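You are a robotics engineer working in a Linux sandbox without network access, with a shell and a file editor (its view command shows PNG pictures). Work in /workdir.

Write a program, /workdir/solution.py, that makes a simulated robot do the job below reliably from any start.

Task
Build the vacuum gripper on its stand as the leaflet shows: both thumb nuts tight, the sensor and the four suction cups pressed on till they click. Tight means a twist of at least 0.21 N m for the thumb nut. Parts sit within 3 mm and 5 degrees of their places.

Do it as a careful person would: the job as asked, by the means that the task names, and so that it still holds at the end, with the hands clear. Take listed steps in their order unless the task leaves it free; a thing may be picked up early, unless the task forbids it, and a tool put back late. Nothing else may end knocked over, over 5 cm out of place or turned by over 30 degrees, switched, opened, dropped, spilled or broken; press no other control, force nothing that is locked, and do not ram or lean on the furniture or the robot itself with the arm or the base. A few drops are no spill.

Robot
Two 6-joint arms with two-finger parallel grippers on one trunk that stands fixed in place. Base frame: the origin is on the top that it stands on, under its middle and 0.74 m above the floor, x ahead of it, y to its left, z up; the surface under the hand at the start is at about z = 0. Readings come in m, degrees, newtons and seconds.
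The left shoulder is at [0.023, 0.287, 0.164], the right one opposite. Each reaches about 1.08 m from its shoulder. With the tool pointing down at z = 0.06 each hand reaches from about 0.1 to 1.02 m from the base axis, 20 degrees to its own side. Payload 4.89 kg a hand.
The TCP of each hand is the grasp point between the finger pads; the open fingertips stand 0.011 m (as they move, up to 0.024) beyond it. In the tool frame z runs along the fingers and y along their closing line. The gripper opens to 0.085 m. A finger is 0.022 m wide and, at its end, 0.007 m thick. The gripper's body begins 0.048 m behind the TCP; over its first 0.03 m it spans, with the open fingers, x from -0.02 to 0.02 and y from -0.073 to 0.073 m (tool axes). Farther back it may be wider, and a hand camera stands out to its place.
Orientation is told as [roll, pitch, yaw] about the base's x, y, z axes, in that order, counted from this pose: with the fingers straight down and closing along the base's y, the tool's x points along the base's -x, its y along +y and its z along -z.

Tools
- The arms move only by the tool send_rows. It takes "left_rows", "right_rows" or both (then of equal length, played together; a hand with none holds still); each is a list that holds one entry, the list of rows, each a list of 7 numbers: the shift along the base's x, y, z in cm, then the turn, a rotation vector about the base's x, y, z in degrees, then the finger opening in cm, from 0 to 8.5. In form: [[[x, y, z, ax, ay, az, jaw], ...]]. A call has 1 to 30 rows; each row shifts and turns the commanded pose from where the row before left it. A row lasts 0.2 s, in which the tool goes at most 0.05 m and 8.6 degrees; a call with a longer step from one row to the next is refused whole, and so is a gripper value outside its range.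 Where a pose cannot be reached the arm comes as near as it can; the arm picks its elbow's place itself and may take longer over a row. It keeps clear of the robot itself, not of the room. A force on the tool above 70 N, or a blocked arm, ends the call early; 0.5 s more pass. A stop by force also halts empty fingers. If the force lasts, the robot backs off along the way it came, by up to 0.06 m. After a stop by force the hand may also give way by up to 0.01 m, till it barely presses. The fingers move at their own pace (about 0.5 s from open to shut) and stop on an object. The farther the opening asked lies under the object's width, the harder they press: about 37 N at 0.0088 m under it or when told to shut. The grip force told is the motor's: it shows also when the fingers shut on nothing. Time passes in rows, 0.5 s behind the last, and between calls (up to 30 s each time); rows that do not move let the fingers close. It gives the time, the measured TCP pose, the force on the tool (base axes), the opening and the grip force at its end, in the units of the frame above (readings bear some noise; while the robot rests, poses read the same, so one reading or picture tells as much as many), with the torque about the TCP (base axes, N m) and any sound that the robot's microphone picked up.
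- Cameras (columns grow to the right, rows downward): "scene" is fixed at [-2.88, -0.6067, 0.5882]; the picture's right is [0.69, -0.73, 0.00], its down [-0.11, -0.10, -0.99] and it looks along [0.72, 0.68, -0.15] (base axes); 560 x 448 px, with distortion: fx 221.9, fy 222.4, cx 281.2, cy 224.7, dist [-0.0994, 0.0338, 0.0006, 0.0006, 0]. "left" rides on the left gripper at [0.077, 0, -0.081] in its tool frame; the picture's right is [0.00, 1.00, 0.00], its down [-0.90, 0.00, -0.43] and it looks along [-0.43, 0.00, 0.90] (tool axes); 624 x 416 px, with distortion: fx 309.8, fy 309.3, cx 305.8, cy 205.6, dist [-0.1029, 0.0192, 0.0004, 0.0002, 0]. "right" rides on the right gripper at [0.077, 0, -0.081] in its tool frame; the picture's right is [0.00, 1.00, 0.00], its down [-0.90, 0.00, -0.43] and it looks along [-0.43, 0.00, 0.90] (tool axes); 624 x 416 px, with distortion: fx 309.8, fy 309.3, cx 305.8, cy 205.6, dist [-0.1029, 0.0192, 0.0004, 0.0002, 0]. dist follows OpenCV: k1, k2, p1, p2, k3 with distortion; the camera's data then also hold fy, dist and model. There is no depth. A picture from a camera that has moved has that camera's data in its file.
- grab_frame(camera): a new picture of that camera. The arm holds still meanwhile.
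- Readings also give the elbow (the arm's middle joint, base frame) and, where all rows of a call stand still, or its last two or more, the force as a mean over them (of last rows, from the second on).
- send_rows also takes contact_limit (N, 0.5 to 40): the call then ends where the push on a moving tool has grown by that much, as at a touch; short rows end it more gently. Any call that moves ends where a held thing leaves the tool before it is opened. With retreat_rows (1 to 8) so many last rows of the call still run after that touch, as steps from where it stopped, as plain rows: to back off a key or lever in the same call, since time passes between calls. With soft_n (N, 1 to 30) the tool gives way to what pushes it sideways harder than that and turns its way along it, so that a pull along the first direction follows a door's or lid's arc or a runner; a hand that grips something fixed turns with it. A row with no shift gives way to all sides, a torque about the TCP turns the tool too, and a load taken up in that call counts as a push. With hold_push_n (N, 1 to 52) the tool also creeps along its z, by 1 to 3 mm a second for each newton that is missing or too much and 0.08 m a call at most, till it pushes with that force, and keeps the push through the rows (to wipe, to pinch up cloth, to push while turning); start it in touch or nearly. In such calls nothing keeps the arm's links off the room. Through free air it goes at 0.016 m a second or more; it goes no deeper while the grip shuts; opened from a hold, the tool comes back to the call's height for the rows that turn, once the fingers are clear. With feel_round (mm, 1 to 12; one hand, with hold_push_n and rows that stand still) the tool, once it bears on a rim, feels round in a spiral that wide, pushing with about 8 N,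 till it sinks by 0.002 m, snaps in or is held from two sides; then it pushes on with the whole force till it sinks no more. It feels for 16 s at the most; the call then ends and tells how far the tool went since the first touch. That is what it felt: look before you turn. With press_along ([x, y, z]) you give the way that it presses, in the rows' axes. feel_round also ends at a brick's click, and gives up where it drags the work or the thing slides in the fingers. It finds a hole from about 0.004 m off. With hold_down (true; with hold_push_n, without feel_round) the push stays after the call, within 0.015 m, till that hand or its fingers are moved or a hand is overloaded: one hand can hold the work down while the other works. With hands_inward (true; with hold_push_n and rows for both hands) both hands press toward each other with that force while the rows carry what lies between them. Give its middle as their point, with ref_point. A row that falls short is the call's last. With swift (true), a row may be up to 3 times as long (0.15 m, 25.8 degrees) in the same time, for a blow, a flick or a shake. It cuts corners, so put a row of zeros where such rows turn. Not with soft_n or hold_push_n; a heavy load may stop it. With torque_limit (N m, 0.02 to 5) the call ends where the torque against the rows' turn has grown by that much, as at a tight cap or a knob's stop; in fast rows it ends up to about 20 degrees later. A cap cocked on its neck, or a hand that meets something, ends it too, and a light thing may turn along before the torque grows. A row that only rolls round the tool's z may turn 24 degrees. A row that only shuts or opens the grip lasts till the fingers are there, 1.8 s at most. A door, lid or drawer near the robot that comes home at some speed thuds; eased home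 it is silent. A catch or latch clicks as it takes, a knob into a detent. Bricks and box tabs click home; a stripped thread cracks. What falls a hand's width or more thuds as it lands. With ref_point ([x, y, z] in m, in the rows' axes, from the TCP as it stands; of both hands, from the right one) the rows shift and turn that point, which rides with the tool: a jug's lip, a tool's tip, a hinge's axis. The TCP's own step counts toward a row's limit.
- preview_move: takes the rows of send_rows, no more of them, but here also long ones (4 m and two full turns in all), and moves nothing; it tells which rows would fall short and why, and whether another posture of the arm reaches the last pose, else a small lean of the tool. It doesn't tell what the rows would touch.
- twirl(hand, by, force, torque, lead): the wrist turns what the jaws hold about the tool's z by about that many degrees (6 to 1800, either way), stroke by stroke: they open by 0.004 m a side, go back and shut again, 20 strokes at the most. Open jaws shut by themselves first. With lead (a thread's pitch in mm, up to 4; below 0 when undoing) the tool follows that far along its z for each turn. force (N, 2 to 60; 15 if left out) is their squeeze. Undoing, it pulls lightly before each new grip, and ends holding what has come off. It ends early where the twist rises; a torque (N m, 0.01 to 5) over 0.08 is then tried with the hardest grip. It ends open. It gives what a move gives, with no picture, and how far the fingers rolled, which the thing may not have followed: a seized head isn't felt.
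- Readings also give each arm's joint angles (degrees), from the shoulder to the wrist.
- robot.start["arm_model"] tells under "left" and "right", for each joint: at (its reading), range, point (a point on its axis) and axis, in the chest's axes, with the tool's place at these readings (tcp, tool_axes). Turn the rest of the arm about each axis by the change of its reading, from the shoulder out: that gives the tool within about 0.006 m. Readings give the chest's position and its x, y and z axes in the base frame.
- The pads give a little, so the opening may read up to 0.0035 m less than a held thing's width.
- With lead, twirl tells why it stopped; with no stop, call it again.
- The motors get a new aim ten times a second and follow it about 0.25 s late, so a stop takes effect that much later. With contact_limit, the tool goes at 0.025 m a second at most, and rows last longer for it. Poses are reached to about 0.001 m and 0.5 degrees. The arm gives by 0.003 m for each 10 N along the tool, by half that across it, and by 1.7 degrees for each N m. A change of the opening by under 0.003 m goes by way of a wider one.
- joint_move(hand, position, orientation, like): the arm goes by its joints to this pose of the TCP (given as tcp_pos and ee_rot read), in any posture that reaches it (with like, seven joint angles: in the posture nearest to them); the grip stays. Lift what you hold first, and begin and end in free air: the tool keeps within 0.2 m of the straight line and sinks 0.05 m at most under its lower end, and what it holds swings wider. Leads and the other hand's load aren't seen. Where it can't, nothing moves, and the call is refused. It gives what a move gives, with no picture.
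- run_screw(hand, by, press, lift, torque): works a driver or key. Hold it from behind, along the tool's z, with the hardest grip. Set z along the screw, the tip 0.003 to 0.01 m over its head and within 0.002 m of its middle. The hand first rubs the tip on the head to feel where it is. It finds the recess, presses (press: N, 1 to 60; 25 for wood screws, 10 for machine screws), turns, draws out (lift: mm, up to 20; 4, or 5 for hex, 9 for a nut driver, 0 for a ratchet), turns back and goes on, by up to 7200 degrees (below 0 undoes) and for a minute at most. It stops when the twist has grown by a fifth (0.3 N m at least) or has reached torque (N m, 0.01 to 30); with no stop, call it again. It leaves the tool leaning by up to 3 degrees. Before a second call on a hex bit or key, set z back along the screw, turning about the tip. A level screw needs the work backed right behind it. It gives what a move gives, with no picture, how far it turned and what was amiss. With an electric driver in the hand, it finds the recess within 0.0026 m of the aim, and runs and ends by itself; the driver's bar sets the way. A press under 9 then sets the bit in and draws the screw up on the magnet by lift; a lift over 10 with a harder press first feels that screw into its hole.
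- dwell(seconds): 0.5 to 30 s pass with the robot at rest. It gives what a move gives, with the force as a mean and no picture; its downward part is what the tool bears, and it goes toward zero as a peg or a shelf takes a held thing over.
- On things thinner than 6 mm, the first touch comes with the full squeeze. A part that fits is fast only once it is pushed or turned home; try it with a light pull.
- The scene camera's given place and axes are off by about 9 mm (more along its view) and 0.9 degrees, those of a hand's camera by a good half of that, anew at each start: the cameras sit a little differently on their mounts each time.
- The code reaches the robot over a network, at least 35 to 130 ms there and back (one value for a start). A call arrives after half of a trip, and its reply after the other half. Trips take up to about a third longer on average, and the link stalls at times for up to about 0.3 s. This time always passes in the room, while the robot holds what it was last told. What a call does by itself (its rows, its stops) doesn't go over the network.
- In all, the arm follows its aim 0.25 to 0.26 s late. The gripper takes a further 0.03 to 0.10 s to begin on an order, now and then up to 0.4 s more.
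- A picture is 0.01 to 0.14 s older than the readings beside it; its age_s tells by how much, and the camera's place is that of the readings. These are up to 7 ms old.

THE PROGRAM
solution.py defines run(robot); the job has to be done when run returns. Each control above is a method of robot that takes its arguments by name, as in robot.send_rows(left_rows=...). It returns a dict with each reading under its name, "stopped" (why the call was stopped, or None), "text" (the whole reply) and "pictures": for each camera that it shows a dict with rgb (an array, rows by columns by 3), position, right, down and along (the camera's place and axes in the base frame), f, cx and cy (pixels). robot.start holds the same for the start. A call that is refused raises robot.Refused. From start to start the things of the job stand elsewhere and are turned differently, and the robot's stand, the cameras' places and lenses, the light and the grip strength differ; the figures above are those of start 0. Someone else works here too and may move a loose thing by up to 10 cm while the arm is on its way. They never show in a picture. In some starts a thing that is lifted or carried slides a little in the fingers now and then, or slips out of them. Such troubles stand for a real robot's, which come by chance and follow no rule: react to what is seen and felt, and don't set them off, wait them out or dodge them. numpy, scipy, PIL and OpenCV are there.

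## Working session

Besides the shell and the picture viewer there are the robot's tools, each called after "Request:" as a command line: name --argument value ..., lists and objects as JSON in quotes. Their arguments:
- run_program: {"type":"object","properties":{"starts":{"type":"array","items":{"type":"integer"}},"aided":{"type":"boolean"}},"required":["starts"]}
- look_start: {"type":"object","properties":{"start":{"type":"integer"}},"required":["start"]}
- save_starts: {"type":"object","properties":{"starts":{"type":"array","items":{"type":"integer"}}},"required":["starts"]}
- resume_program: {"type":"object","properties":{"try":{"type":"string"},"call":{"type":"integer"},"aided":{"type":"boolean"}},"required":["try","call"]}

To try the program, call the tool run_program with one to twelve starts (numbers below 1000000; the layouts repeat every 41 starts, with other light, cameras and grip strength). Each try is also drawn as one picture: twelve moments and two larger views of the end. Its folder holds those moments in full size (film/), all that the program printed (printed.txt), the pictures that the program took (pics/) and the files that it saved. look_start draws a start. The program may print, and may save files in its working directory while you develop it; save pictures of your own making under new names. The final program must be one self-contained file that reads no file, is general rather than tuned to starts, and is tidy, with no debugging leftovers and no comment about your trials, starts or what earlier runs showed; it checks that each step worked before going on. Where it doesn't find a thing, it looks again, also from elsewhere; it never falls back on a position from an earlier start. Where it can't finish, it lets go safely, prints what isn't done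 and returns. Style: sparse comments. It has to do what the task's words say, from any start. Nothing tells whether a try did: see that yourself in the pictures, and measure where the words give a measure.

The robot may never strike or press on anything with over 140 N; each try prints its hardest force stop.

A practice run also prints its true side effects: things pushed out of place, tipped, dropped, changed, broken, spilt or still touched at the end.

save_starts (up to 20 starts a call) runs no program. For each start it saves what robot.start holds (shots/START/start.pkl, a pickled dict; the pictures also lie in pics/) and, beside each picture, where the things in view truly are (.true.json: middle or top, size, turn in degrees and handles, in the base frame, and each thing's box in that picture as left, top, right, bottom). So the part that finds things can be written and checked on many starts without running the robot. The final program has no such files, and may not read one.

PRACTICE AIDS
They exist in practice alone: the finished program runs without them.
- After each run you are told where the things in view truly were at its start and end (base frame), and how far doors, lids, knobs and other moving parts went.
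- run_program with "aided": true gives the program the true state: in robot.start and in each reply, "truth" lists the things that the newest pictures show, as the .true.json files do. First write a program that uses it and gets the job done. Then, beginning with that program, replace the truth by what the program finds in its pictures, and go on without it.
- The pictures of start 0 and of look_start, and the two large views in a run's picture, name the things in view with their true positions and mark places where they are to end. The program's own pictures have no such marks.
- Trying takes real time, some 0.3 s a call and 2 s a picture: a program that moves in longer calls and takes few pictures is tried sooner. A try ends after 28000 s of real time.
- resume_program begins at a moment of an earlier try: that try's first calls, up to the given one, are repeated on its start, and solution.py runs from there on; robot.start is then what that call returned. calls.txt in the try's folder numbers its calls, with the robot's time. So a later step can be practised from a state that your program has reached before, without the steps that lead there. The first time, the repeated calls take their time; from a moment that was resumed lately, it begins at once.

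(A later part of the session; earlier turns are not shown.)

```bash
cd /workdir && ls . src dev bak && wc -l src/*.py solution.py && cmp solution.py bak/sol_final2.py; cat src/b_vision.py
```

```text
.:
__pycache__
bak
dev
pics
runs
shots
solution.py
src
start0

bak:
sol_042.py
sol_049.py
sol_final.py
sol_final2.py
solution_029.py
src_022
src_024
src_028
src_029
src_033
src_035
src_039
src_042
src_049

dev:
_res.py
am.py
ba1.py
base.py
cal0.pkl
col.py
dbg.py
e1.py
e2.py
e3.py
e4.py
e5.py
e6.py
e7.py
ed.py
edge.py
film.py
final.py
lay.py
lg.sh
lib.py
m1.py
m2.py
m3.py
m4.py
m5.py
m6.py
mk.sh
mock.py
mont.py
pairs.pkl
pairs.py
pairs2.py
pairs3.py
plan.py
plan2.py
probe_replay.py
res.py
t1.py
t10.py
t11.py
t12.py
t13.py
t14.py
t15.py
t16.py
t17.py
t2.py
t3.py
t30.py
t31.py
t32.py
t33.py
t34.py
t4.py
t5.py
t6.py
t7.py
t8.py
t9.py
u1.py
u2.py
u3.py
u4.py
u5.py
u6.py
u7.py
u8.py
u9.py
vis.py
x.py
x_curve.py
x_data.py
x_desc.py
x_drop.py
x_mix.py
x_nonut.py
x_nut.py
x_probe.py
x_s1.py
x_s2.py
x_self.py
x_slip.py
x_slip2.py
x_tight.py
x_tw.py
x_undo.py

src:
a_geom.py
b_vision.py
c_robot.py
d_job.py
   363 src/a_geom.py
   480 src/b_vision.py
   289 src/c_robot.py
   702 src/d_job.py
  1817 solution.py
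  3651 total
# ---------------------------------------------------------------- vision

CELL, BEHIND = 0.004, -1e3
GRID = np.stack(np.meshgrid(np.arange(-0.32, 0.86, CELL), np.arange(-0.95, 0.95, CELL), indexing="ij"), -1)
Seen = namedtuple("Seen", "kind pose score")
first = itemgetter(0)


def camera_of(picture):
    u, _, vt = np.linalg.svd(np.array([picture["right"], picture["down"], picture["along"]]).T)
    return Pose(picture["position"], u @ vt)


class View:
    """A hand camera's picture. The mount (shift and turn of the camera) is shared by all its views."""

    def __init__(self, picture, mount, robot_balls):
        self.rgb = picture["rgb"].astype(np.float32)
        self.given, self.mount = camera_of(picture), mount
        self.focal = np.array([picture["f"], picture["fy"]])
        self.middle, self.dist = np.array([picture["cx"], picture["cy"]]), picture["dist"]
        self.clear = self.free_of(*robot_balls)
        self.colours = self.classify()

    def camera(self, mount=None):
        mount = self.mount if mount is None else mount
        return self.given @ Pose(mount[:3], rotvec(mount[3:]))

    def project(self, points, mount=None):
        local = self.camera(mount).inverse()(points)
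        x, y = np.moveaxis(local[..., :2] / np.maximum(local[..., 2:], 1e-3), -1, 0)
        k1, k2, p1, p2 = self.dist[:4]
        r2 = x * x + y * y
        gain = 1 + k1 * np.minimum(r2, 2.5) + k2 * np.minimum(r2, 2.5) ** 2
        bent = np.stack([x * gain + 2 * p1 * x * y + p2 * (r2 + 2 * x * x),
                         y * gain + p1 * (r2 + 2 * y * y) + 2 * p2 * x * y], -1)
        return np.where(local[..., 2:] > 1e-3, bent * self.focal + self.middle, BEHIND)

    def onto(self, column, row, z):
        """The point at height z that a pixel shows."""
        camera = self.camera()
        pixel = (np.array([[[column, row]]], float) - self.middle) / self.focal
        ray = camera.R @ np.r_[cv2.undistortPoints(pixel, np.eye(3), np.array(self.dist, float)).ravel(), 1]
        return camera.p + ray * (z - camera.p[2]) / min(ray[2], -1e-3)

    def cover(self, pieces):
        """The pixels that convex point sets cover."""
        mask = np.zeros(self.rgb.shape[:2], np.uint8)
        pixels = np.clip(16 * self.project(np.vstack(pieces)), -5e4, 5e4)
        for piece in np.split(pixels, np.cumsum([len(points) for points in pieces[:-1]])):
            piece = piece[(piece != 16 * BEHIND).any(1)]
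            if len(piece) > 2:
                cv2.fillConvexPoly(mask, cv2.convexHull(piece.astype(np.int32)), 1, shift=4)
        return mask

    def beside(self, blocks):
        return 1 - self.cover([block_points(b) for b in blocks]) if blocks else 1

    def free_of(self, centres, radii):
        """The pixels that the robot's spheres do not cover."""
        camera, rims = self.camera(), []
        margin = 0.003 if self.mount.any() else 0.009
        for centre, radius in zip(centres, radii):
            ray = centre - camera.p
            if ray @ camera.R[:, 2] > 1.3 * radius:
                axes = np.linalg.svd(ray[None])[2][[1, 2, 0]]
                rim = centre + circle(0, 0, 0, 1.1 * radius + margin, 16)[0] @ axes
                if (camera.inverse()(rim)[:, 2] > 0.005).all():
                    rims.append(rim)
        return 1 - self.cover(rims).astype(np.float32)

    def classify(self):
        """Colour masks, with the table's own colour as the white balance."""
        smooth = cv2.GaussianBlur(self.rgb, (0, 0), 0.8) + 2
        r, g, b = np.moveaxis(smooth, -1, 0)
        bluish = (b > 1.25 * r) & (b > g) & (g > r) & (b > 50)
        table = np.median(smooth[bluish], 0) if bluish.mean() > 0.02 else np.array([90, 115, 138])
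        r, g, b = np.moveaxis(np.log(smooth / table), -1, 0)
        red, blue = r - g, b - g
        warm, violet = 0.75 * red - 0.66 * blue, 0.66 * red + 0.75 * blue
        grey = (warm > 0.11) & (warm < 0.55) & (abs(violet) < 0.13)
        masks = {
            "table": (abs(warm) < 0.11) & (abs(violet) < 0.08) & (abs(g) < 0.9),
            "grey": grey, "paper": grey & (g > 0.15),
            "green": (violet < -0.35) & (red < 0.1),
            "orange": (red > 0.42) & (blue < -0.55) & (red < 1.1),
            "red": (red > 0.85) & (blue > -0.5),
            "blue": blue > 0.16,
        }
        masks = {name: mask * self.clear for name, mask in masks.items()}
        return dict(masks, clear=self.clear)

    def sample(self, names, points):
        pixels = self.project(points).astype(np.float32)
        pixels = pixels.reshape(-1, pixels.shape[-2], 2)
        return [cv2.remap(self.colours[name], pixels, None, cv2.INTER_LINEAR).reshape(points.shape[:-1])
                for name in names]

    def from_above(self, names, z):
        """The masks as maps of the table's grid, for things at height z."""
        return self.sample(names, np.dstack([GRID, np.full(GRID.shape[:2], z)]))

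    def evidence(self, kind, known, alike):
        """Positive where a pixel shows such a part, negative where it shows the ground.

        Within the known blocks metal counts for nothing, within those that look alike no colour does."""
        c = self.colours
        metal = cv2.morphologyEx(c["grey"], cv2.MORPH_CLOSE, np.ones((3, 3)))
        metal = cv2.morphologyEx(metal, cv2.MORPH_OPEN, np.ones((4, 4))) * self.beside(known)
        own = {"cup": c["green"], "sensor": np.max([c["blue"], c["red"], 0.5 * metal], 0),
               "nut": metal, "frame": c["orange"]}[kind]
        ground = np.maximum(c["table"], c["orange"]) * (0.4 if kind == "nut" else 0.8) + 0.2
        return np.where(own > 0, own * self.beside(alike), -ground) * self.clear

    def contrast(self, pixels, normals):
        """The colour step across the given lines; 0 where the picture does not show them."""
        def colour(at):
            return np.stack([map_coordinates(self.rgb[..., c], [at[..., 1], at[..., 0]], order=1, mode="nearest")
                             for c in range(3)], -1)

        along = normals[..., ::-1] * [1, -1]
        step = sum(colour(pixels + k * along + 0.75 * normals) - colour(pixels + k * along - 0.75 * normals)
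                   for k in (-0.7, 0.7))
        return np.linalg.norm(step, axis=-1) / 2

    def shows(self, pixels):
        return map_coordinates(self.clear, [pixels[..., 1], pixels[..., 0]], order=0) > 0.5

    def edge_lines(self, kind, pose):
        """The model's edge points, their pixels and the edges' normals in the picture."""
        points, tangents = outline(kind, pose.inverse()(self.camera().p))
        pixels = self.project(pose(points))
        along = self.project(pose(points + 1e-4 * tangents)) - pixels + 1e-9
        return points, pixels, along[:, ::-1] * [1, -1] / np.linalg.norm(along, axis=1)[:, None]

    def edge_scores(self, kind, pose, shifts):
        """How strong the picture's edges are along the model's, for each shift of it."""
        points, _, normals = self.edge_lines(kind, pose)
        few = slice(None, None, 1 + len(points) // 90)
        pixels = self.project(pose(points[few]) + shifts[:, None])
        return (np.sqrt(np.minimum(self.contrast(pixels, normals[few]), 40)) * self.shows(pixels)).mean(1)

    def match(self, kind, pose, reach):
        """Pairs the model's edge points with the strongest edges within reach (pixels)."""
        points, pixels, normals = self.edge_lines(kind, pose)
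        offsets = np.arange(-reach, reach + 0.01, 0.25)
        profile = self.contrast(pixels[:, None] + offsets[:, None] * normals[:, None], normals[:, None])
        peak = profile[:, 1:-1].argmax(1) + 1
        a, b, c = (profile[np.arange(len(peak)), peak + k] for k in (-1, 0, 1))
        offset = offsets[peak] + 0.125 * (a - c) / np.minimum(a - 2 * b + c, -1e-6)
        shown = self.shows(pixels)
        good = shown & (b > 6) & (b >= a) & (b >= c)
        support = np.sum(good & (abs(offset) < 0.8)) / max(shown.sum(), 0.6 * len(points))
        return (points[good], (pixels + offset[:, None] * normals)[good], normals[good]), support


def prism(corners, top, eye, spacing):
    """The silhouette of a slab whose corners run anticlockwise."""
    lines = []
    for a, b in zip(np.array(corners), np.roll(corners, -1, 0)):
        length = np.linalg.norm(b - a)
        along = np.r_[b - a, 0] / length
        facing = np.cross(along, UP)[:2] @ (eye[:2] - a) > 0
        steps = np.arange(0.004, length - 0.003, spacing)[:, None]
        lines.append((np.r_[a, 0 if facing else top] + steps * along, np.tile(along, (len(steps), 1))))
    return lines


def outline(kind, eye):
    """Points and tangents of the edges that a thing shows to an eye, in the thing's own axes."""
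    if kind == "nut" and eye[2] < 0:
        lines = [circle(0, 0, 0.007, 0.0135, 40), circle(0, 0, 0, 0.009, 16), circle(0, 0, 0, 0.0042, 24)]
    elif kind == "nut":
        lines = [circle(0, 0, 0.019, 0.0135, 48), circle(0, 0, 0.019, 0.0042, 24)]
    elif kind == "sensor":
        lines = [circle(0, 0, 0.0372, 0.009, 40), circle(0, 0, 0.036, 0.0125, 32)]
    elif kind == "cup":
        lines = [circle(0, 0, 0.0415, 0.0228, 60), circle(0, 0, 0.035, 0.004, 24)]
    elif kind == "frame":
        half = [(-0.09, -0.017), (0.09, -0.017), (0.09, -0.07), (0.12, -0.07), (0.12, 0.07), (0.09, 0.07)]
        lines = prism(half + [(-x, -y) for x, y in half], BAR_TOP, eye, 0.005)
        lines += [circle(x, 0, BAR_TOP, 0.0046, 16) for x in (-STUD_X, STUD_X)]
        lines += [circle(x, y, BAR_TOP, 0.0024, 10) for x in (-0.105, 0.105) for y in (-0.009, 0.009)]
    else:
        points, tangents = circle(0, 0, DISC_TOP, DISC_RADIUS, 120)
        away = points[:, :2] @ eye[:2] < DISC_RADIUS ** 2
        lines = [(points[away], tangents[away])]
        plate = [(-0.08, -0.05), (0.08, -0.05), (0.08, 0.05), (-0.08, 0.05)]
        for points, tangents in prism(plate, PLATE_TOP, eye, 0.004):
            crossing = points + (eye - points) * ((DISC_TOP - points[:, 2:]) / (eye[2] - points[:, 2:]))
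            free = np.hypot(*crossing.T[:2]) > DISC_RADIUS + 0.006
            lines.append((points[free], tangents[free]))
    return np.vstack([line[0] for line in lines]), np.vstack([line[1] for line in lines])


def misfit(view, matches, pose, mount=None):
    points, pixels, normals = matches
    return ((view.project(pose(points), mount) - pixels) * normals).sum(1)


def robust_fit(residual, size, softness):
    return least_squares(residual, np.zeros(size), loss="cauchy", f_scale=softness, x_scale=1e-3, max_nfev=25).x


ROUND, FLAT, FREE = (0.02, 0.02, 0, 0, 0, 0), (0.02, 0.02, 0, 0, 0, 0.2), (0.02, 0.02, 0.02, 0.2, 0.2, 0.2)


def refine(views, kind, pose, freedom, reaches=(3, 1.5, 1.5)):
    """Fits a thing's edges to the pictures. The freedom is how far each of its six coordinates may give."""
    free = np.flatnonzero(freedom)
    start, spread = pose, np.array(freedom)[free]

    def moved(x):
        step = np.zeros(6)
        step[free] = x
        return pose.stepped(step)

    for reach in reaches:
        matches = [view.match(kind, pose, reach)[0] for view in views]
        drift = start.step_to(pose)[free]
        pose = moved(robust_fit(
            lambda x: np.concatenate([misfit(v, m, moved(x)) for v, m in zip(views, matches)]
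                                     + [0.3 * (drift + x) / spread]), len(free), reach / 5))
    return pose, float(np.mean([view.match(kind, pose, 1.5)[1] for view in views]))


def square(spread, step):
    axis = np.arange(-spread, spread + step, step)
    return np.array([(x, y, 0) for x, y in product(axis, axis)])


def locate(view, kind, guess, spread, turns=(0.0,)):
    """Searches round a guess for a thing that lies flat, then fits it."""
    shifts = square(spread, 1.2 * np.linalg.norm(guess.p - view.camera().p) / view.focal[0])
    best = (-1.0, guess)
    for angle in turns:
        pose = Pose(guess.p, turn(angle) @ guess.R)
        scores = view.edge_scores(kind, pose, shifts)
        if scores.max() > best[0]:
            best = (scores.max(), pose.shifted(shifts[scores.argmax()]))
    return refine([view], kind, best[1], FLAT if kind in ("frame", "stand") else ROUND)


def calibrate(views, poses, kind):
    """Finds the camera's mount and the thing's pose from views of it, each with its own fitted pose."""
    mount = views[0].mount
    pose = poses[0]
    spread = np.array([0.005] * 3 + [0.01] * 3)

    def moved(x):
        return pose.stepped(np.r_[x[6:8], 0, 0, 0, x[8]])

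    for reach in (4, 3, 1.5, 1.5):
        matches = [view.match(kind, own, reach)[0] for view, own in zip(views, poses)]
        x = robust_fit(
            lambda x: np.concatenate([misfit(v, m, moved(x), mount + x[:6]) for v, m in zip(views, matches)]
                                     + [0.3 * (mount + x[:6]) / spread]), 9, 5.0 if reach > 3 else reach / 5)
        mount += x[:6]
        pose = moved(x)
        poses = [pose] * len(views)
    return pose, float(np.median([view.match(kind, pose, 1.5)[1] for view in views]))


def find_slide(before, after, kind, held):
    """How far a held part has slid down its axis between two pictures, and how well they then agree."""
    shape = SHAPES[kind]
    axis = np.linspace(-1.05, 1.05, 160) * shape.radius
    top = np.stack(np.meshgrid(axis, axis, BAR_TOP if kind == "frame" else shape.height - 0.001), -1).reshape(-1, 3)
    top = top[(block_distance(top, blocks_of(kind, flat(0, 0))) < 0.001) & before.shows(before.project(held(top)))]

    def textures(view, slides):
        light = np.log(view.rgb + 10)
        detail = cv2.GaussianBlur(light, (0, 0), 1) - cv2.GaussianBlur(light, (0, 0), 3)
        pixels = view.project(held(top - slides[:, None, None] * UP)).astype(np.float32)
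        return cv2.remap(detail, pixels, None, cv2.INTER_LINEAR).reshape(len(slides), -1)

    slides = np.arange(-0.012, 0.022, 0.0005)
    agreement = np.corrcoef(textures(before, np.zeros(1)), textures(after, slides))[0, 1:]
    return slides[agreement.argmax()], agreement.max()


def silhouette_score(views, evidence, kind, pose):
    """How much of a part's silhouette the pictures bear out, from -1 to 1."""
    pieces = [pose(points) for points in pieces_of(kind)]
    return np.mean([cv2.mean(image, view.cover(pieces))[0] for view, image in zip(views, evidence)])


def fit_silhouette(views, evidence, kind, pose, steps, rounds):
    """A pattern search, in ever smaller steps, for the pose whose silhouette holds the most evidence."""
    middle = Pose(SHAPES[kind].height / 2 * UP)
    pose = pose @ middle

    def worth(candidate):
        candidate = candidate @ middle.inverse()
        pieces = [candidate(points) for points in pieces_of(kind)]
        masks = [view.cover(pieces) for view in views]
        return sum(cv2.mean(image, mask)[0] * cv2.countNonZero(mask) for image, mask in zip(evidence, masks))

    moves = [sign * move for move in np.diag(steps) if move.any() for sign in (1, -1)]
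    best = worth(pose)
    for scale in 0.5 ** np.arange(rounds):
        for _ in range(6):
            before = best
            for move in moves:
                value = worth(pose.stepped(scale * move))
                if value > best:
                    best, pose = value, pose.stepped(scale * move)
            if best == before:
                break
    return best, pose @ middle.inverse()


def find_flat_nut(views, near, levels, known):
    """The flat nut that the edges bear out best, and its support. Its metal mirrors whatever is round it."""
    fits, known = [], [b for b in known if max(b[3:6]) > STUD_RADIUS]
    for level in levels:
        upright, shifts = flat(*near[:2], z=level), square(0.06, 0.0015)
        free = block_distance(middle_of("nut", upright) + shifts, known) > 0.006
        for pose in (upright, overturned("nut", upright)):
            scores = free * sum(view.edge_scores("nut", pose, shifts) for view in views)
            fits.append(refine(views, "nut", pose.shifted(shifts[scores.argmax()]), ROUND))
    return max(fits, key=itemgetter(1))


def find_fallen(views, evidence, kind, near, levels):
    """A part's pose, whatever way up it lies on one of the levels. The frame may lie askew on other things."""
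    shape = SHAPES[kind]
    spots = square(0.06, 0.003) + [*near[:2], 0]
    sizes = [int(1.6 * shape.radius * view.focal[0] / np.linalg.norm(near - view.camera().p)) | 1 for view in views]
    blurred = [cv2.blur(np.maximum(image, 0), (size, size)) for image, size in zip(evidence, sizes)]
    steps = np.array([0.01, 0.01, 0, 0, 0, 0.2] if kind == "frame" else [0.004, 0.004, 0, 0, 0, 0.3])
    fits = []
    for level in levels:
        points = spots + (level + shape.height / 2) * UP
        votes = sum(map_coordinates(image, view.project(points).T[::-1], order=1)
                    for view, image in zip(views, blurred))
        point = points[(votes - 2 * np.linalg.norm(points - near, axis=1)).argmax()]
        for tilt in shape.tilts:
            for yaw in np.arange(8 if tilt % 180 or kind == "frame" else 1) * np.pi / 4:
                pose = flat(0, 0, yaw) @ tipped(np.radians(tilt))
                pose = laid(kind, pose.shifted(point - middle_of(kind, pose)), level)
                fits.append(fit_silhouette(views, evidence, kind, pose, steps, 2))
    fits = [fit_silhouette(views, evidence, kind, pose, steps / 3, 3) for _, pose in sorted(fits, key=first)[-4:]]
    pose = max(fits, key=first)[1]
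    if kind == "frame":
        askew = fit_silhouette(views, evidence, kind, pose, np.array([0.006] * 3 + [0.1] * 3), 4)[1]
        fits = [refine(views, kind, *start, (6, 3, 1.5)) for start in ((pose, FLAT), (askew, FREE))]
        return fits[fits[1][1] > fits[0][1] + 0.1][0]
    return pose


def stands_out(views, evidence, kind, pose):
    """Whether the pictures show the part's colour within its silhouette and little of it just outside."""
    middle = middle_of(kind, pose)
    rims = [view.cover([middle + 1.7 * (points_of(kind, pose) - middle)])
            - view.cover([middle + 1.2 * (points_of(kind, pose) - middle)]) for view in views]
    outside = np.mean([cv2.mean(np.maximum(image, 0), rim)[0] for image, rim in zip(evidence, rims)])
    return silhouette_score(views, evidence, kind, pose) - outside > 0.3


def find_patches(view, image, kind, on_table):
    """Places where the evidence shows something of about a part's size."""
    mask = cv2.morphologyEx((image > 0.6).astype(np.uint8), cv2.MORPH_OPEN, np.ones((3, 3)))
    _, _, stats, centres = cv2.connectedComponentsWithStats(cv2.dilate(mask, np.ones((3, 3))))
    for area, centre in zip(stats[1:, cv2.CC_STAT_AREA], centres[1:]):
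        point = view.onto(*centre, 0.018)
        if area > 40 and on_table(point):
            expected = view.cover([piece + point * [1, 1, 0] for piece in pieces_of(kind)]).sum()
            around = view.sample(["table", "orange"], circle(*point, SHAPES[kind].radius + 0.015, 48)[0])
            if 0.2 * expected < area < 2.5 * expected and (kind != "nut" or sum(around).mean() > 0.35):
                yield point


def kernel(inside, extent, yaw=0.0):
    """An averaging kernel over the region inside(x, y), turned by yaw."""
    n = int(extent / CELL) + 1
    a, b = CELL * np.mgrid[-n:n + 1, -n:n + 1]
    mask = inside(np.cos(yaw) * a + np.sin(yaw) * b, np.cos(yaw) * b - np.sin(yaw) * a).astype(np.float32)
    return mask / mask.sum()


def mean_over(image, weights):
    return cv2.filter2D(image, -1, weights, borderType=cv2.BORDER_CONSTANT)


def find_small(view):
    """Cups, nuts, the sensor and its rest: patches of their colour and size with bare table round them."""
    found = []
    eye = view.camera().p
    for kind, colour, z, radius in (("cup", "green", 0.028, 0.023), ("sensor", "blue", 0.027, 0.0125),
                                    ("nut", "grey", 0.014, 0.015), ("rest", "grey", 0.008, 0.026)):
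        mask = cv2.morphologyEx(view.colours[colour].astype(np.uint8), cv2.MORPH_CLOSE, np.ones((3, 3), np.uint8))
        for contour in cv2.findContours(mask, cv2.RETR_EXTERNAL, cv2.CHAIN_APPROX_SIMPLE)[0]:
            cv2.fillPoly(mask, [cv2.convexHull(contour) if kind == "sensor" else contour], 1)
        depth = cv2.GaussianBlur(cv2.distanceTransform(mask, cv2.DIST_L2, cv2.DIST_MASK_PRECISE), (0, 0), 0.7)
        for row, column in np.argwhere((depth > 3) & (depth == maximum_filter(depth, 11))):
            point = view.onto(column, row, z)
            steep = apart(point, eye) / eye[2]
            size = (depth[row, column] + 0.3) * view.camera().inverse()(point)[2] / view.focal[0] / radius
            if steep > 1.3 or not 0.7 < size < 1.35:
                continue
            inner, near, far = (circle(*point, r, 48)[0] for r in (0.7 * radius, radius + 0.004, radius + 0.02))
            if kind != "sensor" and view.sample([colour], inner)[0].mean() < 0.7:
                continue
            table, clear, same = (m.mean() for m in view.sample(["table", "clear", colour], far))
            bare = table / max(clear, 0.6)
            inside = (abs(view.project(far) / view.middle - 1) < 1).all()
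            table, clear = (m.mean() for m in view.sample(["table", "clear"], near))
            if inside and clear > 0.8 and (bare > 0.45 and same < 0.2 or table > 0.75):
                found.append(Seen(kind, flat(*point[:2]), bare - 0.4 * steep))
    return found


def blend(views, names, z):
    """Maps of how often a cell shows each colour, among the views that see it."""
    *sums, count = sum(np.array(view.from_above(list(names) + ["clear"], z)) for view in views)
    return [total / np.maximum(count, 1) for total in sums]


def best_template(kind, layers, extent, yaws, valid=True):
    """The flat pose at which the weighted means of the maps over their regions sum highest."""
    best = Seen(kind, None, 0.0)
    for yaw in yaws:
        score = valid * sum(weight * mean_over(image, kernel(inside, extent, yaw)) for image, inside, weight in layers)
        cell = np.unravel_index(score.argmax(), score.shape)
        if score[cell] > best.score:
            best = Seen(kind, flat(*GRID[cell], yaw), float(score[cell]))
    return best


def find_frame(views):
    def bars(x, y, margin=0.0):
        return np.any([(abs(x - c) < hx + margin) & (abs(y) < hy + margin) for c, hx, hy in FRAME_BARS], 0)

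    orange, = blend(views, ["orange"], 0.012)
    layers = [(orange, bars, 1.0), (orange, lambda x, y: bars(x, y, 0.025) & ~bars(x, y, 0.008), -1.0)]
    return best_template("frame", layers, 0.175, np.radians(np.arange(0, 180, 4)))


def find_stand(views):
    grey, table = blend(views, ["grey", "table"], DISC_TOP)
    layers = [(grey, lambda x, y: np.hypot(x, y) < DISC_RADIUS, 0.6),
              (table, lambda x, y: abs(np.hypot(x, y) - 0.085) < 0.015, 0.4)]
    return best_template("stand", layers, 0.1, [0.0])


def find_bench(views, stand):
    """The table's axes: from the stand toward the wall, which may be ahead of the robot or behind it."""
    table, = blend(views, ["table"], 0.0)
    x, y = np.moveaxis(GRID - stand.p[:2], -1, 0)
    ahead = table[(x > TABLE_BEFORE + 0.06) & (x < TABLE_BEHIND + 0.01) & (abs(y) < TABLE_BESIDE)].mean()
    return flat(*stand.p[:2], 0 if ahead > 0.12 else np.pi)


def find_leaflet(views, bench):
    """The middle of the leaflet's foot, with x pointing to its back."""
    paper, table = blend(views, ["paper", "table"], 0.0)
    layers = [(paper, lambda x, y: (x > 0) & (x < 0.03) & (abs(y) < 0.21), 0.5),
              (table, lambda x, y: (x < 0) & (x > -0.03) & (abs(y) < 0.21), 0.3),
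              (table, lambda x, y: (abs(x - 0.015) < 0.02) & (abs(abs(y) - 0.235) < 0.02), 0.2)]
    depth = (GRID - bench.p[:2]) @ bench.R[:2, 0]
    yaws = bench.yaw + np.radians(np.arange(-40, 41, 2.5))
    return best_template("leaflet", layers, 0.26, yaws, (depth > 0) & (depth < TABLE_BEHIND - 0.065))


def find_furniture(views, bench):
    """Blocks for the leaflet, wider where its ends are in doubt, and for the red bins."""
    leaflet = find_leaflet(views, bench)
    blocks = [b for y in ([0] if leaflet.score > 0.68 else [-0.13, 0.13])
              for b in blocks_of("leaflet", leaflet.pose @ flat(0, y))]
    red = sum(view.from_above(["red"], 0.07)[0] * view.from_above(["red"], 0.01)[0] for view in views) > 0.5
    red = cv2.morphologyEx(red.astype(np.uint8), cv2.MORPH_CLOSE, np.ones((15, 15), np.uint8))
    for contour in cv2.findContours(red, cv2.RETR_EXTERNAL, cv2.CHAIN_APPROX_SIMPLE)[0]:
        if cv2.contourArea(contour) * CELL ** 2 > 0.001:
            cells = GRID[contour[:, 0, 1], contour[:, 0, 0]].astype(np.float32)
            middle, size, angle = cv2.minAreaRect(cells)
            blocks.append(block(flat(*middle, np.radians(angle)), 0, 0, size[0] / 2, size[1] / 2, 0.015, 0, 0.075))
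    return blocks
```

```bash
cd /workdir && cat src/c_robot.py
```

```text
# ---------------------------------------------------------------- moving

OPEN, HOVER = 0.085, 0.12
SLACK = 0.024  # how much nearer than usual an arm may try to come to the robot's own links
PARKS = [np.radians([swing, shoulder, forearm - shoulder, forearm, 90, 0])
         for swing, shoulder, forearm in ((-55, -12, 85), (-110, -12, 85), (-160, -12, 85), (-135, 5, 45))]
TABLE = block(flat(0, 0), 0, 0, 2, 2, 0, -1, 0)
Stance = namedtuple("Stance", "cost hand pose load park")


class Thing:
    def __init__(self, kind, pose, score=0.0, loose=True):
        self.kind, self.pose, self.score, self.loose = kind, pose, score, loose


def wall(pose, distance):
    return block(pose, distance + 1, 0, 1, 2, 0, -1, 2)


def gap(centres, radii, other_centres, other_radii):
    distances = np.linalg.norm(centres[:, :, None] - other_centres[..., None, :, :], axis=-1)
    return (distances - radii[:, None] - other_radii).min((1, 2))


class Cell:
    """The robot, what it knows of the table, and moves that keep clear of it."""

    def __init__(self, robot):
        self.robot, self.state = robot, robot.start
        self.arms = {hand: Arm(hand, robot.start) for hand in HANDS}
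        self.mounts = {hand: np.zeros(6) for hand in HANDS}
        self.jaws = dict.fromkeys(HANDS, OPEN)
        self.loads = dict.fromkeys(HANDS)  # held things, their poses in the tool's axes
        self.things = []
        self.lost = None  # a thing that has to be looked for, at its last known pose
        # Cautious guesses until the table has been seen:
        self.furniture = [block(flat(0, 0), 0.8, 0, 0.5, 2, 0, 0, 0.27)]
        self.furniture += [b for y in (-0.4, 0, 0.4) for b in blocks_of("leaflet", flat(-0.05, y, np.pi))]
        self.walls = [wall(flat(0, 0), max(0.6, *(self.tool(hand).p[0] + 0.08 for hand in HANDS))),
                      wall(flat(0, 0, np.pi), 0.2)]
        self.sounds = []
        self.misses = []  # stances that did not work out
        self.dead_ends = []  # stances to which there is no way
        self.random = np.random.default_rng(0)

    def call(self, control, **arguments):
        try:
            self.state = getattr(self.robot, control)(**arguments)
        except self.robot.Refused as refusal:
            raise Trouble(f"{control} was refused: {refusal}")
        self.sounds.append(str(self.state.get("heard") or ""))
        return self.state["stopped"]

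    def tool(self, hand):
        R = Rotation.from_euler("xyz", self.state[hand + "_ee_rot"], degrees=True).as_matrix()
        return Pose(self.state[hand + "_tcp_pos"], R @ tool_rotation(0))

    def joints(self, hand):
        return np.radians(np.delete(self.state[hand + "_joint angles"], 2))

    def width(self, hand):
        return float(np.clip(self.state[hand + "_gripper_width"], 0, OPEN))

    @staticmethod
    def other(hand):
        return HANDS[1 - HANDS.index(hand)]

    @staticmethod
    def tool_balls(opening, load=None):
        if load is None:
            return gripper_balls(opening)
        balls = balls_of(load.kind)
        return np.vstack([gripper_balls(opening), np.c_[load.pose(balls[:, :3]), balls[:, 3]]])

    def clutter(self, *without):
        return self.furniture + [b for t in self.things if t not in without for b in blocks_of(t.kind, t.pose)]

    def blocks(self, *without):
        """All that is in the way, the table first."""
        return [TABLE] + self.walls + self.clutter(*without)

    def body(self, hand, joints=None):
        """The spheres of an arm that stands still."""
        joints = self.joints(hand) if joints is None else joints
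        centres, radii = self.arms[hand].balls(joints, self.tool_balls(self.width(hand), self.loads[hand]))
        return centres[0], radii

    def clearances(self, hand, joints, tool_balls, blocks, parked=None, slack=0.0):
        """For rows of joint angles: the gaps of shoulder and limb to the room, and the spare gap to the robot."""
        centres, radii = self.arms[hand].balls(joints, tool_balls)
        own = gap(centres[:, Arm.OUTER], radii[Arm.OUTER], centres[:, Arm.INNER], radii[Arm.INNER])
        table = (centres[..., 2] - radii)[:, Arm.WRIST_AND_PALM].min(1)
        centres, radii = centres[:, 3:], radii[3:]
        other = gap(centres, radii, *self.body(self.other(hand), parked))
        mast = gap(centres, radii, MAST[:, :3], MAST[:, 3])
        room = block_distance(centres, blocks) - radii
        return np.array([room[:, :2].min(1) - Arm.BULGE, room[:, 2:].min(1),
                         np.min([own - 0.04 + slack, other - 0.048 + slack, mast - 0.008, table - 0.004], 0)])

    def rows(self, hand, poses):
        steps = [a.step_to(b) for a, b in zip([self.tool(hand)] + poses, poses)]
        return [[*map(float, np.r_[100 * s[:3], np.degrees(s[3:])]), 100 * self.jaws[hand]] for s in steps]

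    def follow(self, hand, poses, jaw=None, rest=0, **options):
        """Leads the tool through poses that lie a row apart; gives the reason of a stop."""
        if jaw is not None:
            self.jaws[hand] = jaw
        rows = self.rows(hand, poses) + [[0.0] * 6 + [100 * self.jaws[hand]]] * rest
        for i in range(0, len(rows), 30):
            stopped = self.call("send_rows", **{hand + "_rows": [rows[i:i + 30]]}, **options)
            load = self.loads[hand]
            if load and self.width(hand) < 0.4 * span(load.kind, load.pose):
                self.loads[hand] = None
                self.lost = Thing(load.kind, flat(*self.tool(hand).p[:2]))
                raise Trouble(f"the {load.kind} slipped out of the fingers")
            if stopped:
                return stopped
        return None

    def line(self, hand, goal, stride=0.025, **options):
        start = self.tool(hand)
        step = start.step_to(goal)
        count = int(max(np.linalg.norm(step[:3]) / stride, np.linalg.norm(step[3:]) / 0.1)) + 1
        return self.follow(hand, [start.stepped(step * (i + 1) / count) for i in range(count)], **options)

    def shift(self, hand, height, stride=0.025, **options):
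        return self.line(hand, self.tool(hand).raised(height), stride, **options)

    def set_jaws(self, hand, opening):
        self.follow(hand, [], jaw=opening, rest=1)

    def expect(self, hand, goal, stopped):
        miss = self.tool(hand).step_to(goal)
        if stopped:
            raise Trouble(f"the {hand} hand was stopped ({stopped})")
        if np.linalg.norm(miss[:3]) > 0.008 or np.linalg.norm(miss[3:]) > 0.06:
            raise NoWay(f"the {hand} hand did not arrive")

    def reach(self, hand, goal, stride=0.025, **options):
        self.expect(hand, goal, self.line(hand, goal, stride, **options))

    def settle(self, hand, goal, tolerance=0.0004):
        for _ in range(6):
            self.reach(hand, goal, rest=2)
            miss = self.tool(hand).step_to(goal)
            if np.hypot(*miss[:2]) < tolerance and np.linalg.norm(miss[3:]) < 15 * tolerance:
                return

    def sweep(self, hand, a, b):
        """Joint angles from a to b, a row apart."""
        _, tcp, axes = self.arms[hand].links(np.linspace(a, b, 9))
        travel = np.linalg.norm(np.diff(tcp, axis=0), axis=1).max() / 0.035
        twist = Rotation.from_matrix(axes[1:] @ axes[:-1].transpose(0, 2, 1)).magnitude().max() / 0.125
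        return np.linspace(a, b, int(max(8 * travel, 8 * twist, abs(b - a).max() / 0.14)) + 2)[1:]

    def route(self, hand, goal, opening, thorough=False):
        """A free way through joint space, from a roadmap whose edges are checked as they are needed."""
        arm, start = self.arms[hand], self.joints(hand)
        balls, blocks = self.tool_balls(opening, self.loads[hand]), self.blocks()
        ends = self.clearances(hand, np.array([start, goal]), balls, blocks).min(1)
        needed = np.minimum(ends - (0.0005, 0.002, 0.002), (0.002, 0.02, 0.015))[:, None]

        def free(joints):
            return (self.clearances(hand, joints, balls, blocks) > needed).all(0)

        vias = [arm.solve(arm.pose(q).raised(h)) for q in (start, goal) for h in (0.06, 0.14, 0.24)]
        for _ in range(60):
            swing, _, _, _, _, roll = start + self.random.uniform(-0.2, 1.2, 6) * (goal - start)
            shoulder, forearm = self.random.uniform((-0.4, 1.4), (0.5, 2.0))
            vias.append([swing + self.random.normal(0, 0.15), shoulder, forearm - shoulder, forearm, np.pi / 2, roll])
        if thorough:
            spreads = np.linspace(0.1, 0.5, 50)
            vias += [q + self.random.normal(0, spread, 6) for q in (start, goal) for spread in spreads]
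        vias = np.clip([q for q in vias if q is not None], *arm.limits.T)
        nodes = np.vstack([start, goal, vias[free(vias)]])
        costs = np.linalg.norm((nodes[:, None] - nodes) * [2, 2, 2, 1, 1, 0.5], axis=-1) + 0.1
        checked = set()
        for _ in range(600):
            lengths, before = shortest_path(costs, indices=0, return_predecessors=True)
            if np.isinf(lengths[1]):
                break
            edges, node = [], 1
            while node:
                edges.insert(0, (before[node], node))
                node = before[node]
            for a, b in edges:
                if (a, b) not in checked:
                    if not free(np.vstack([self.sweep(hand, nodes[a], nodes[b]), (nodes[a] + nodes[b]) / 2])).all():
                        costs[a, b] = costs[b, a] = 0
                        break
                    checked.add((a, b))
            else:
                return np.vstack([self.sweep(hand, nodes[a], nodes[b]) for a, b in edges])
        if thorough:
            raise NoWay(f"no free way for the {hand} arm")
        return self.route(hand, goal, opening, thorough=True)

    def travel(self, hand, goal, jaw=None):
        arm = self.arms[hand]
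        joints = arm.solve(goal)
        if joints is None:
            raise NoWay(f"the {hand} hand cannot reach there")
        path = self.route(hand, joints, max(self.width(hand), jaw or 0))
        _, tcp, axes = arm.links(path)
        start = self.tool(hand)
        error = arm.pose(self.joints(hand)).step_to(start)
        poses = [Pose(p, R).stepped(error * f) for p, R, f in zip(tcp, axes, np.linspace(1, 0, len(path) + 1)[1:])]
        if self.follow(hand, poses, jaw=jaw, rest=1):
            passed = np.linalg.norm(path - self.joints(hand), axis=1).argmin()
            for pose in ([start] + poses)[passed::-1][:3]:
                self.line(hand, pose)
            raise NoWay(f"the {hand} arm was held up")
        self.expect(hand, goal, None)

    def parks(self, hand):
        """The free resting places of an arm, its present one first."""
        shoulder, room, _ = self.clearances(hand, np.array(PARKS), gripper_balls(OPEN), self.blocks())
        return sorted(compress(PARKS, (shoulder > 0.002) & (room > 0.02)),
                      key=lambda park: abs(park - self.joints(hand)).max() > 0.05)

    def park(self, hand, joints):
        if abs(self.joints(hand) - joints).max() > 0.05:
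            self.travel(hand, self.arms[hand].pose(joints))

    def go(self, stance, height=0.0, jaw=None):
        """Parks the idle arm and brings the other one over the stance; tells whether there was a way."""
        idle = self.other(stance.hand)
        try:
            try:
                self.park(idle, stance.park)
            except NoWay:
                self.park(stance.hand, self.parks(stance.hand)[0])
                self.park(idle, stance.park)
            self.travel(stance.hand, stance.pose.backed(height), jaw)
            return True
        except NoWay:
            self.dead_ends.append(stance)
            return False

    def gets_down(self, stance):
        """Asks the robot whether its own links let the hand go on to the stance."""
        rows = self.rows(stance.hand, [stance.pose.backed(height) for height in (0.06, 0.03, 0.0)])
        if "short" not in self.robot.preview_move(**{stance.hand + "_rows": [rows]})["text"]:
            return True
        self.dead_ends += [stance._replace(park=park) for park in PARKS]
        return False

    def stances(self, hands, options, blocks, heights=(0.0,), margin=0.002, jaw=OPEN, slack=0.0):
        """Of the options (a pose of the tool and its load) those that can be taken and left, the best first."""
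        found = []
        parks = {hand: self.parks(self.other(hand)) for hand in hands}
        for hand, (pose, load) in product(hands, options):
            joints = [self.arms[hand].solve(pose.backed(h)) for h in heights]
            if any(q is None for q in joints):
                continue
            joints = np.array(joints)
            opening = opening_for(load.kind, load.pose) if load else jaw
            shut_off = [end.park for end in self.dead_ends if end.hand == hand
                        and np.linalg.norm(end.pose.backed(Arm.HAND).p - pose.backed(Arm.HAND).p) < 0.03]
            choices = []
            for rank, park in enumerate(parks[hand]):
                gaps = self.clearances(hand, joints, gripper_balls(opening), blocks[1:], park, slack)
                if load and gaps[1].min() >= margin:
                    lifted, laden = joints[np.array(heights) > 0.05], self.tool_balls(opening, load)
                    gaps = np.c_[gaps, self.clearances(hand, lifted, laden, blocks, park, slack)]
                shoulder, room, robot = gaps.min(1)
                if shoulder < 0.002 or room < margin:
                    break
                if robot > 0 and all(park is not other for other in shut_off):
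                    cost = (0.6 * rank - 100 * min(room, 0.02) - 50 * min(robot, 0.03) - 200 * min(robot, slack)
                            + 0.25 * abs(joints[0, 5]) + 2 * abs(apart(pose.p, self.arms[hand].base) - 0.45)
                            + 3 * (1 + pose.R[2, 2]))
                    cost += 2 * sum(h == hand and (abs(p.step_to(pose)) < [0.03] * 3 + [0.5] * 3).all()
                                    for h, p in self.misses)
                    choices.append(Stance(cost, hand, pose, load, park))
                    if robot > slack:
                        break
            found += sorted(choices, key=first)[:1]
        return sorted(found, key=first)

    def look(self, hand, at_load=False):
        picture = self.robot.grab_frame(camera=hand)["pictures"][hand]
        own, other = self.body(hand), self.body(self.other(hand))
        if at_load:
            own = [part[:len(Arm.RADII) + len(gripper_balls(0))] for part in own]
        return View(picture, self.mounts[hand],
                    (np.vstack([own[0], other[0], MAST[:, :3]]), np.r_[own[1], other[1], MAST[:, 3]]))
```

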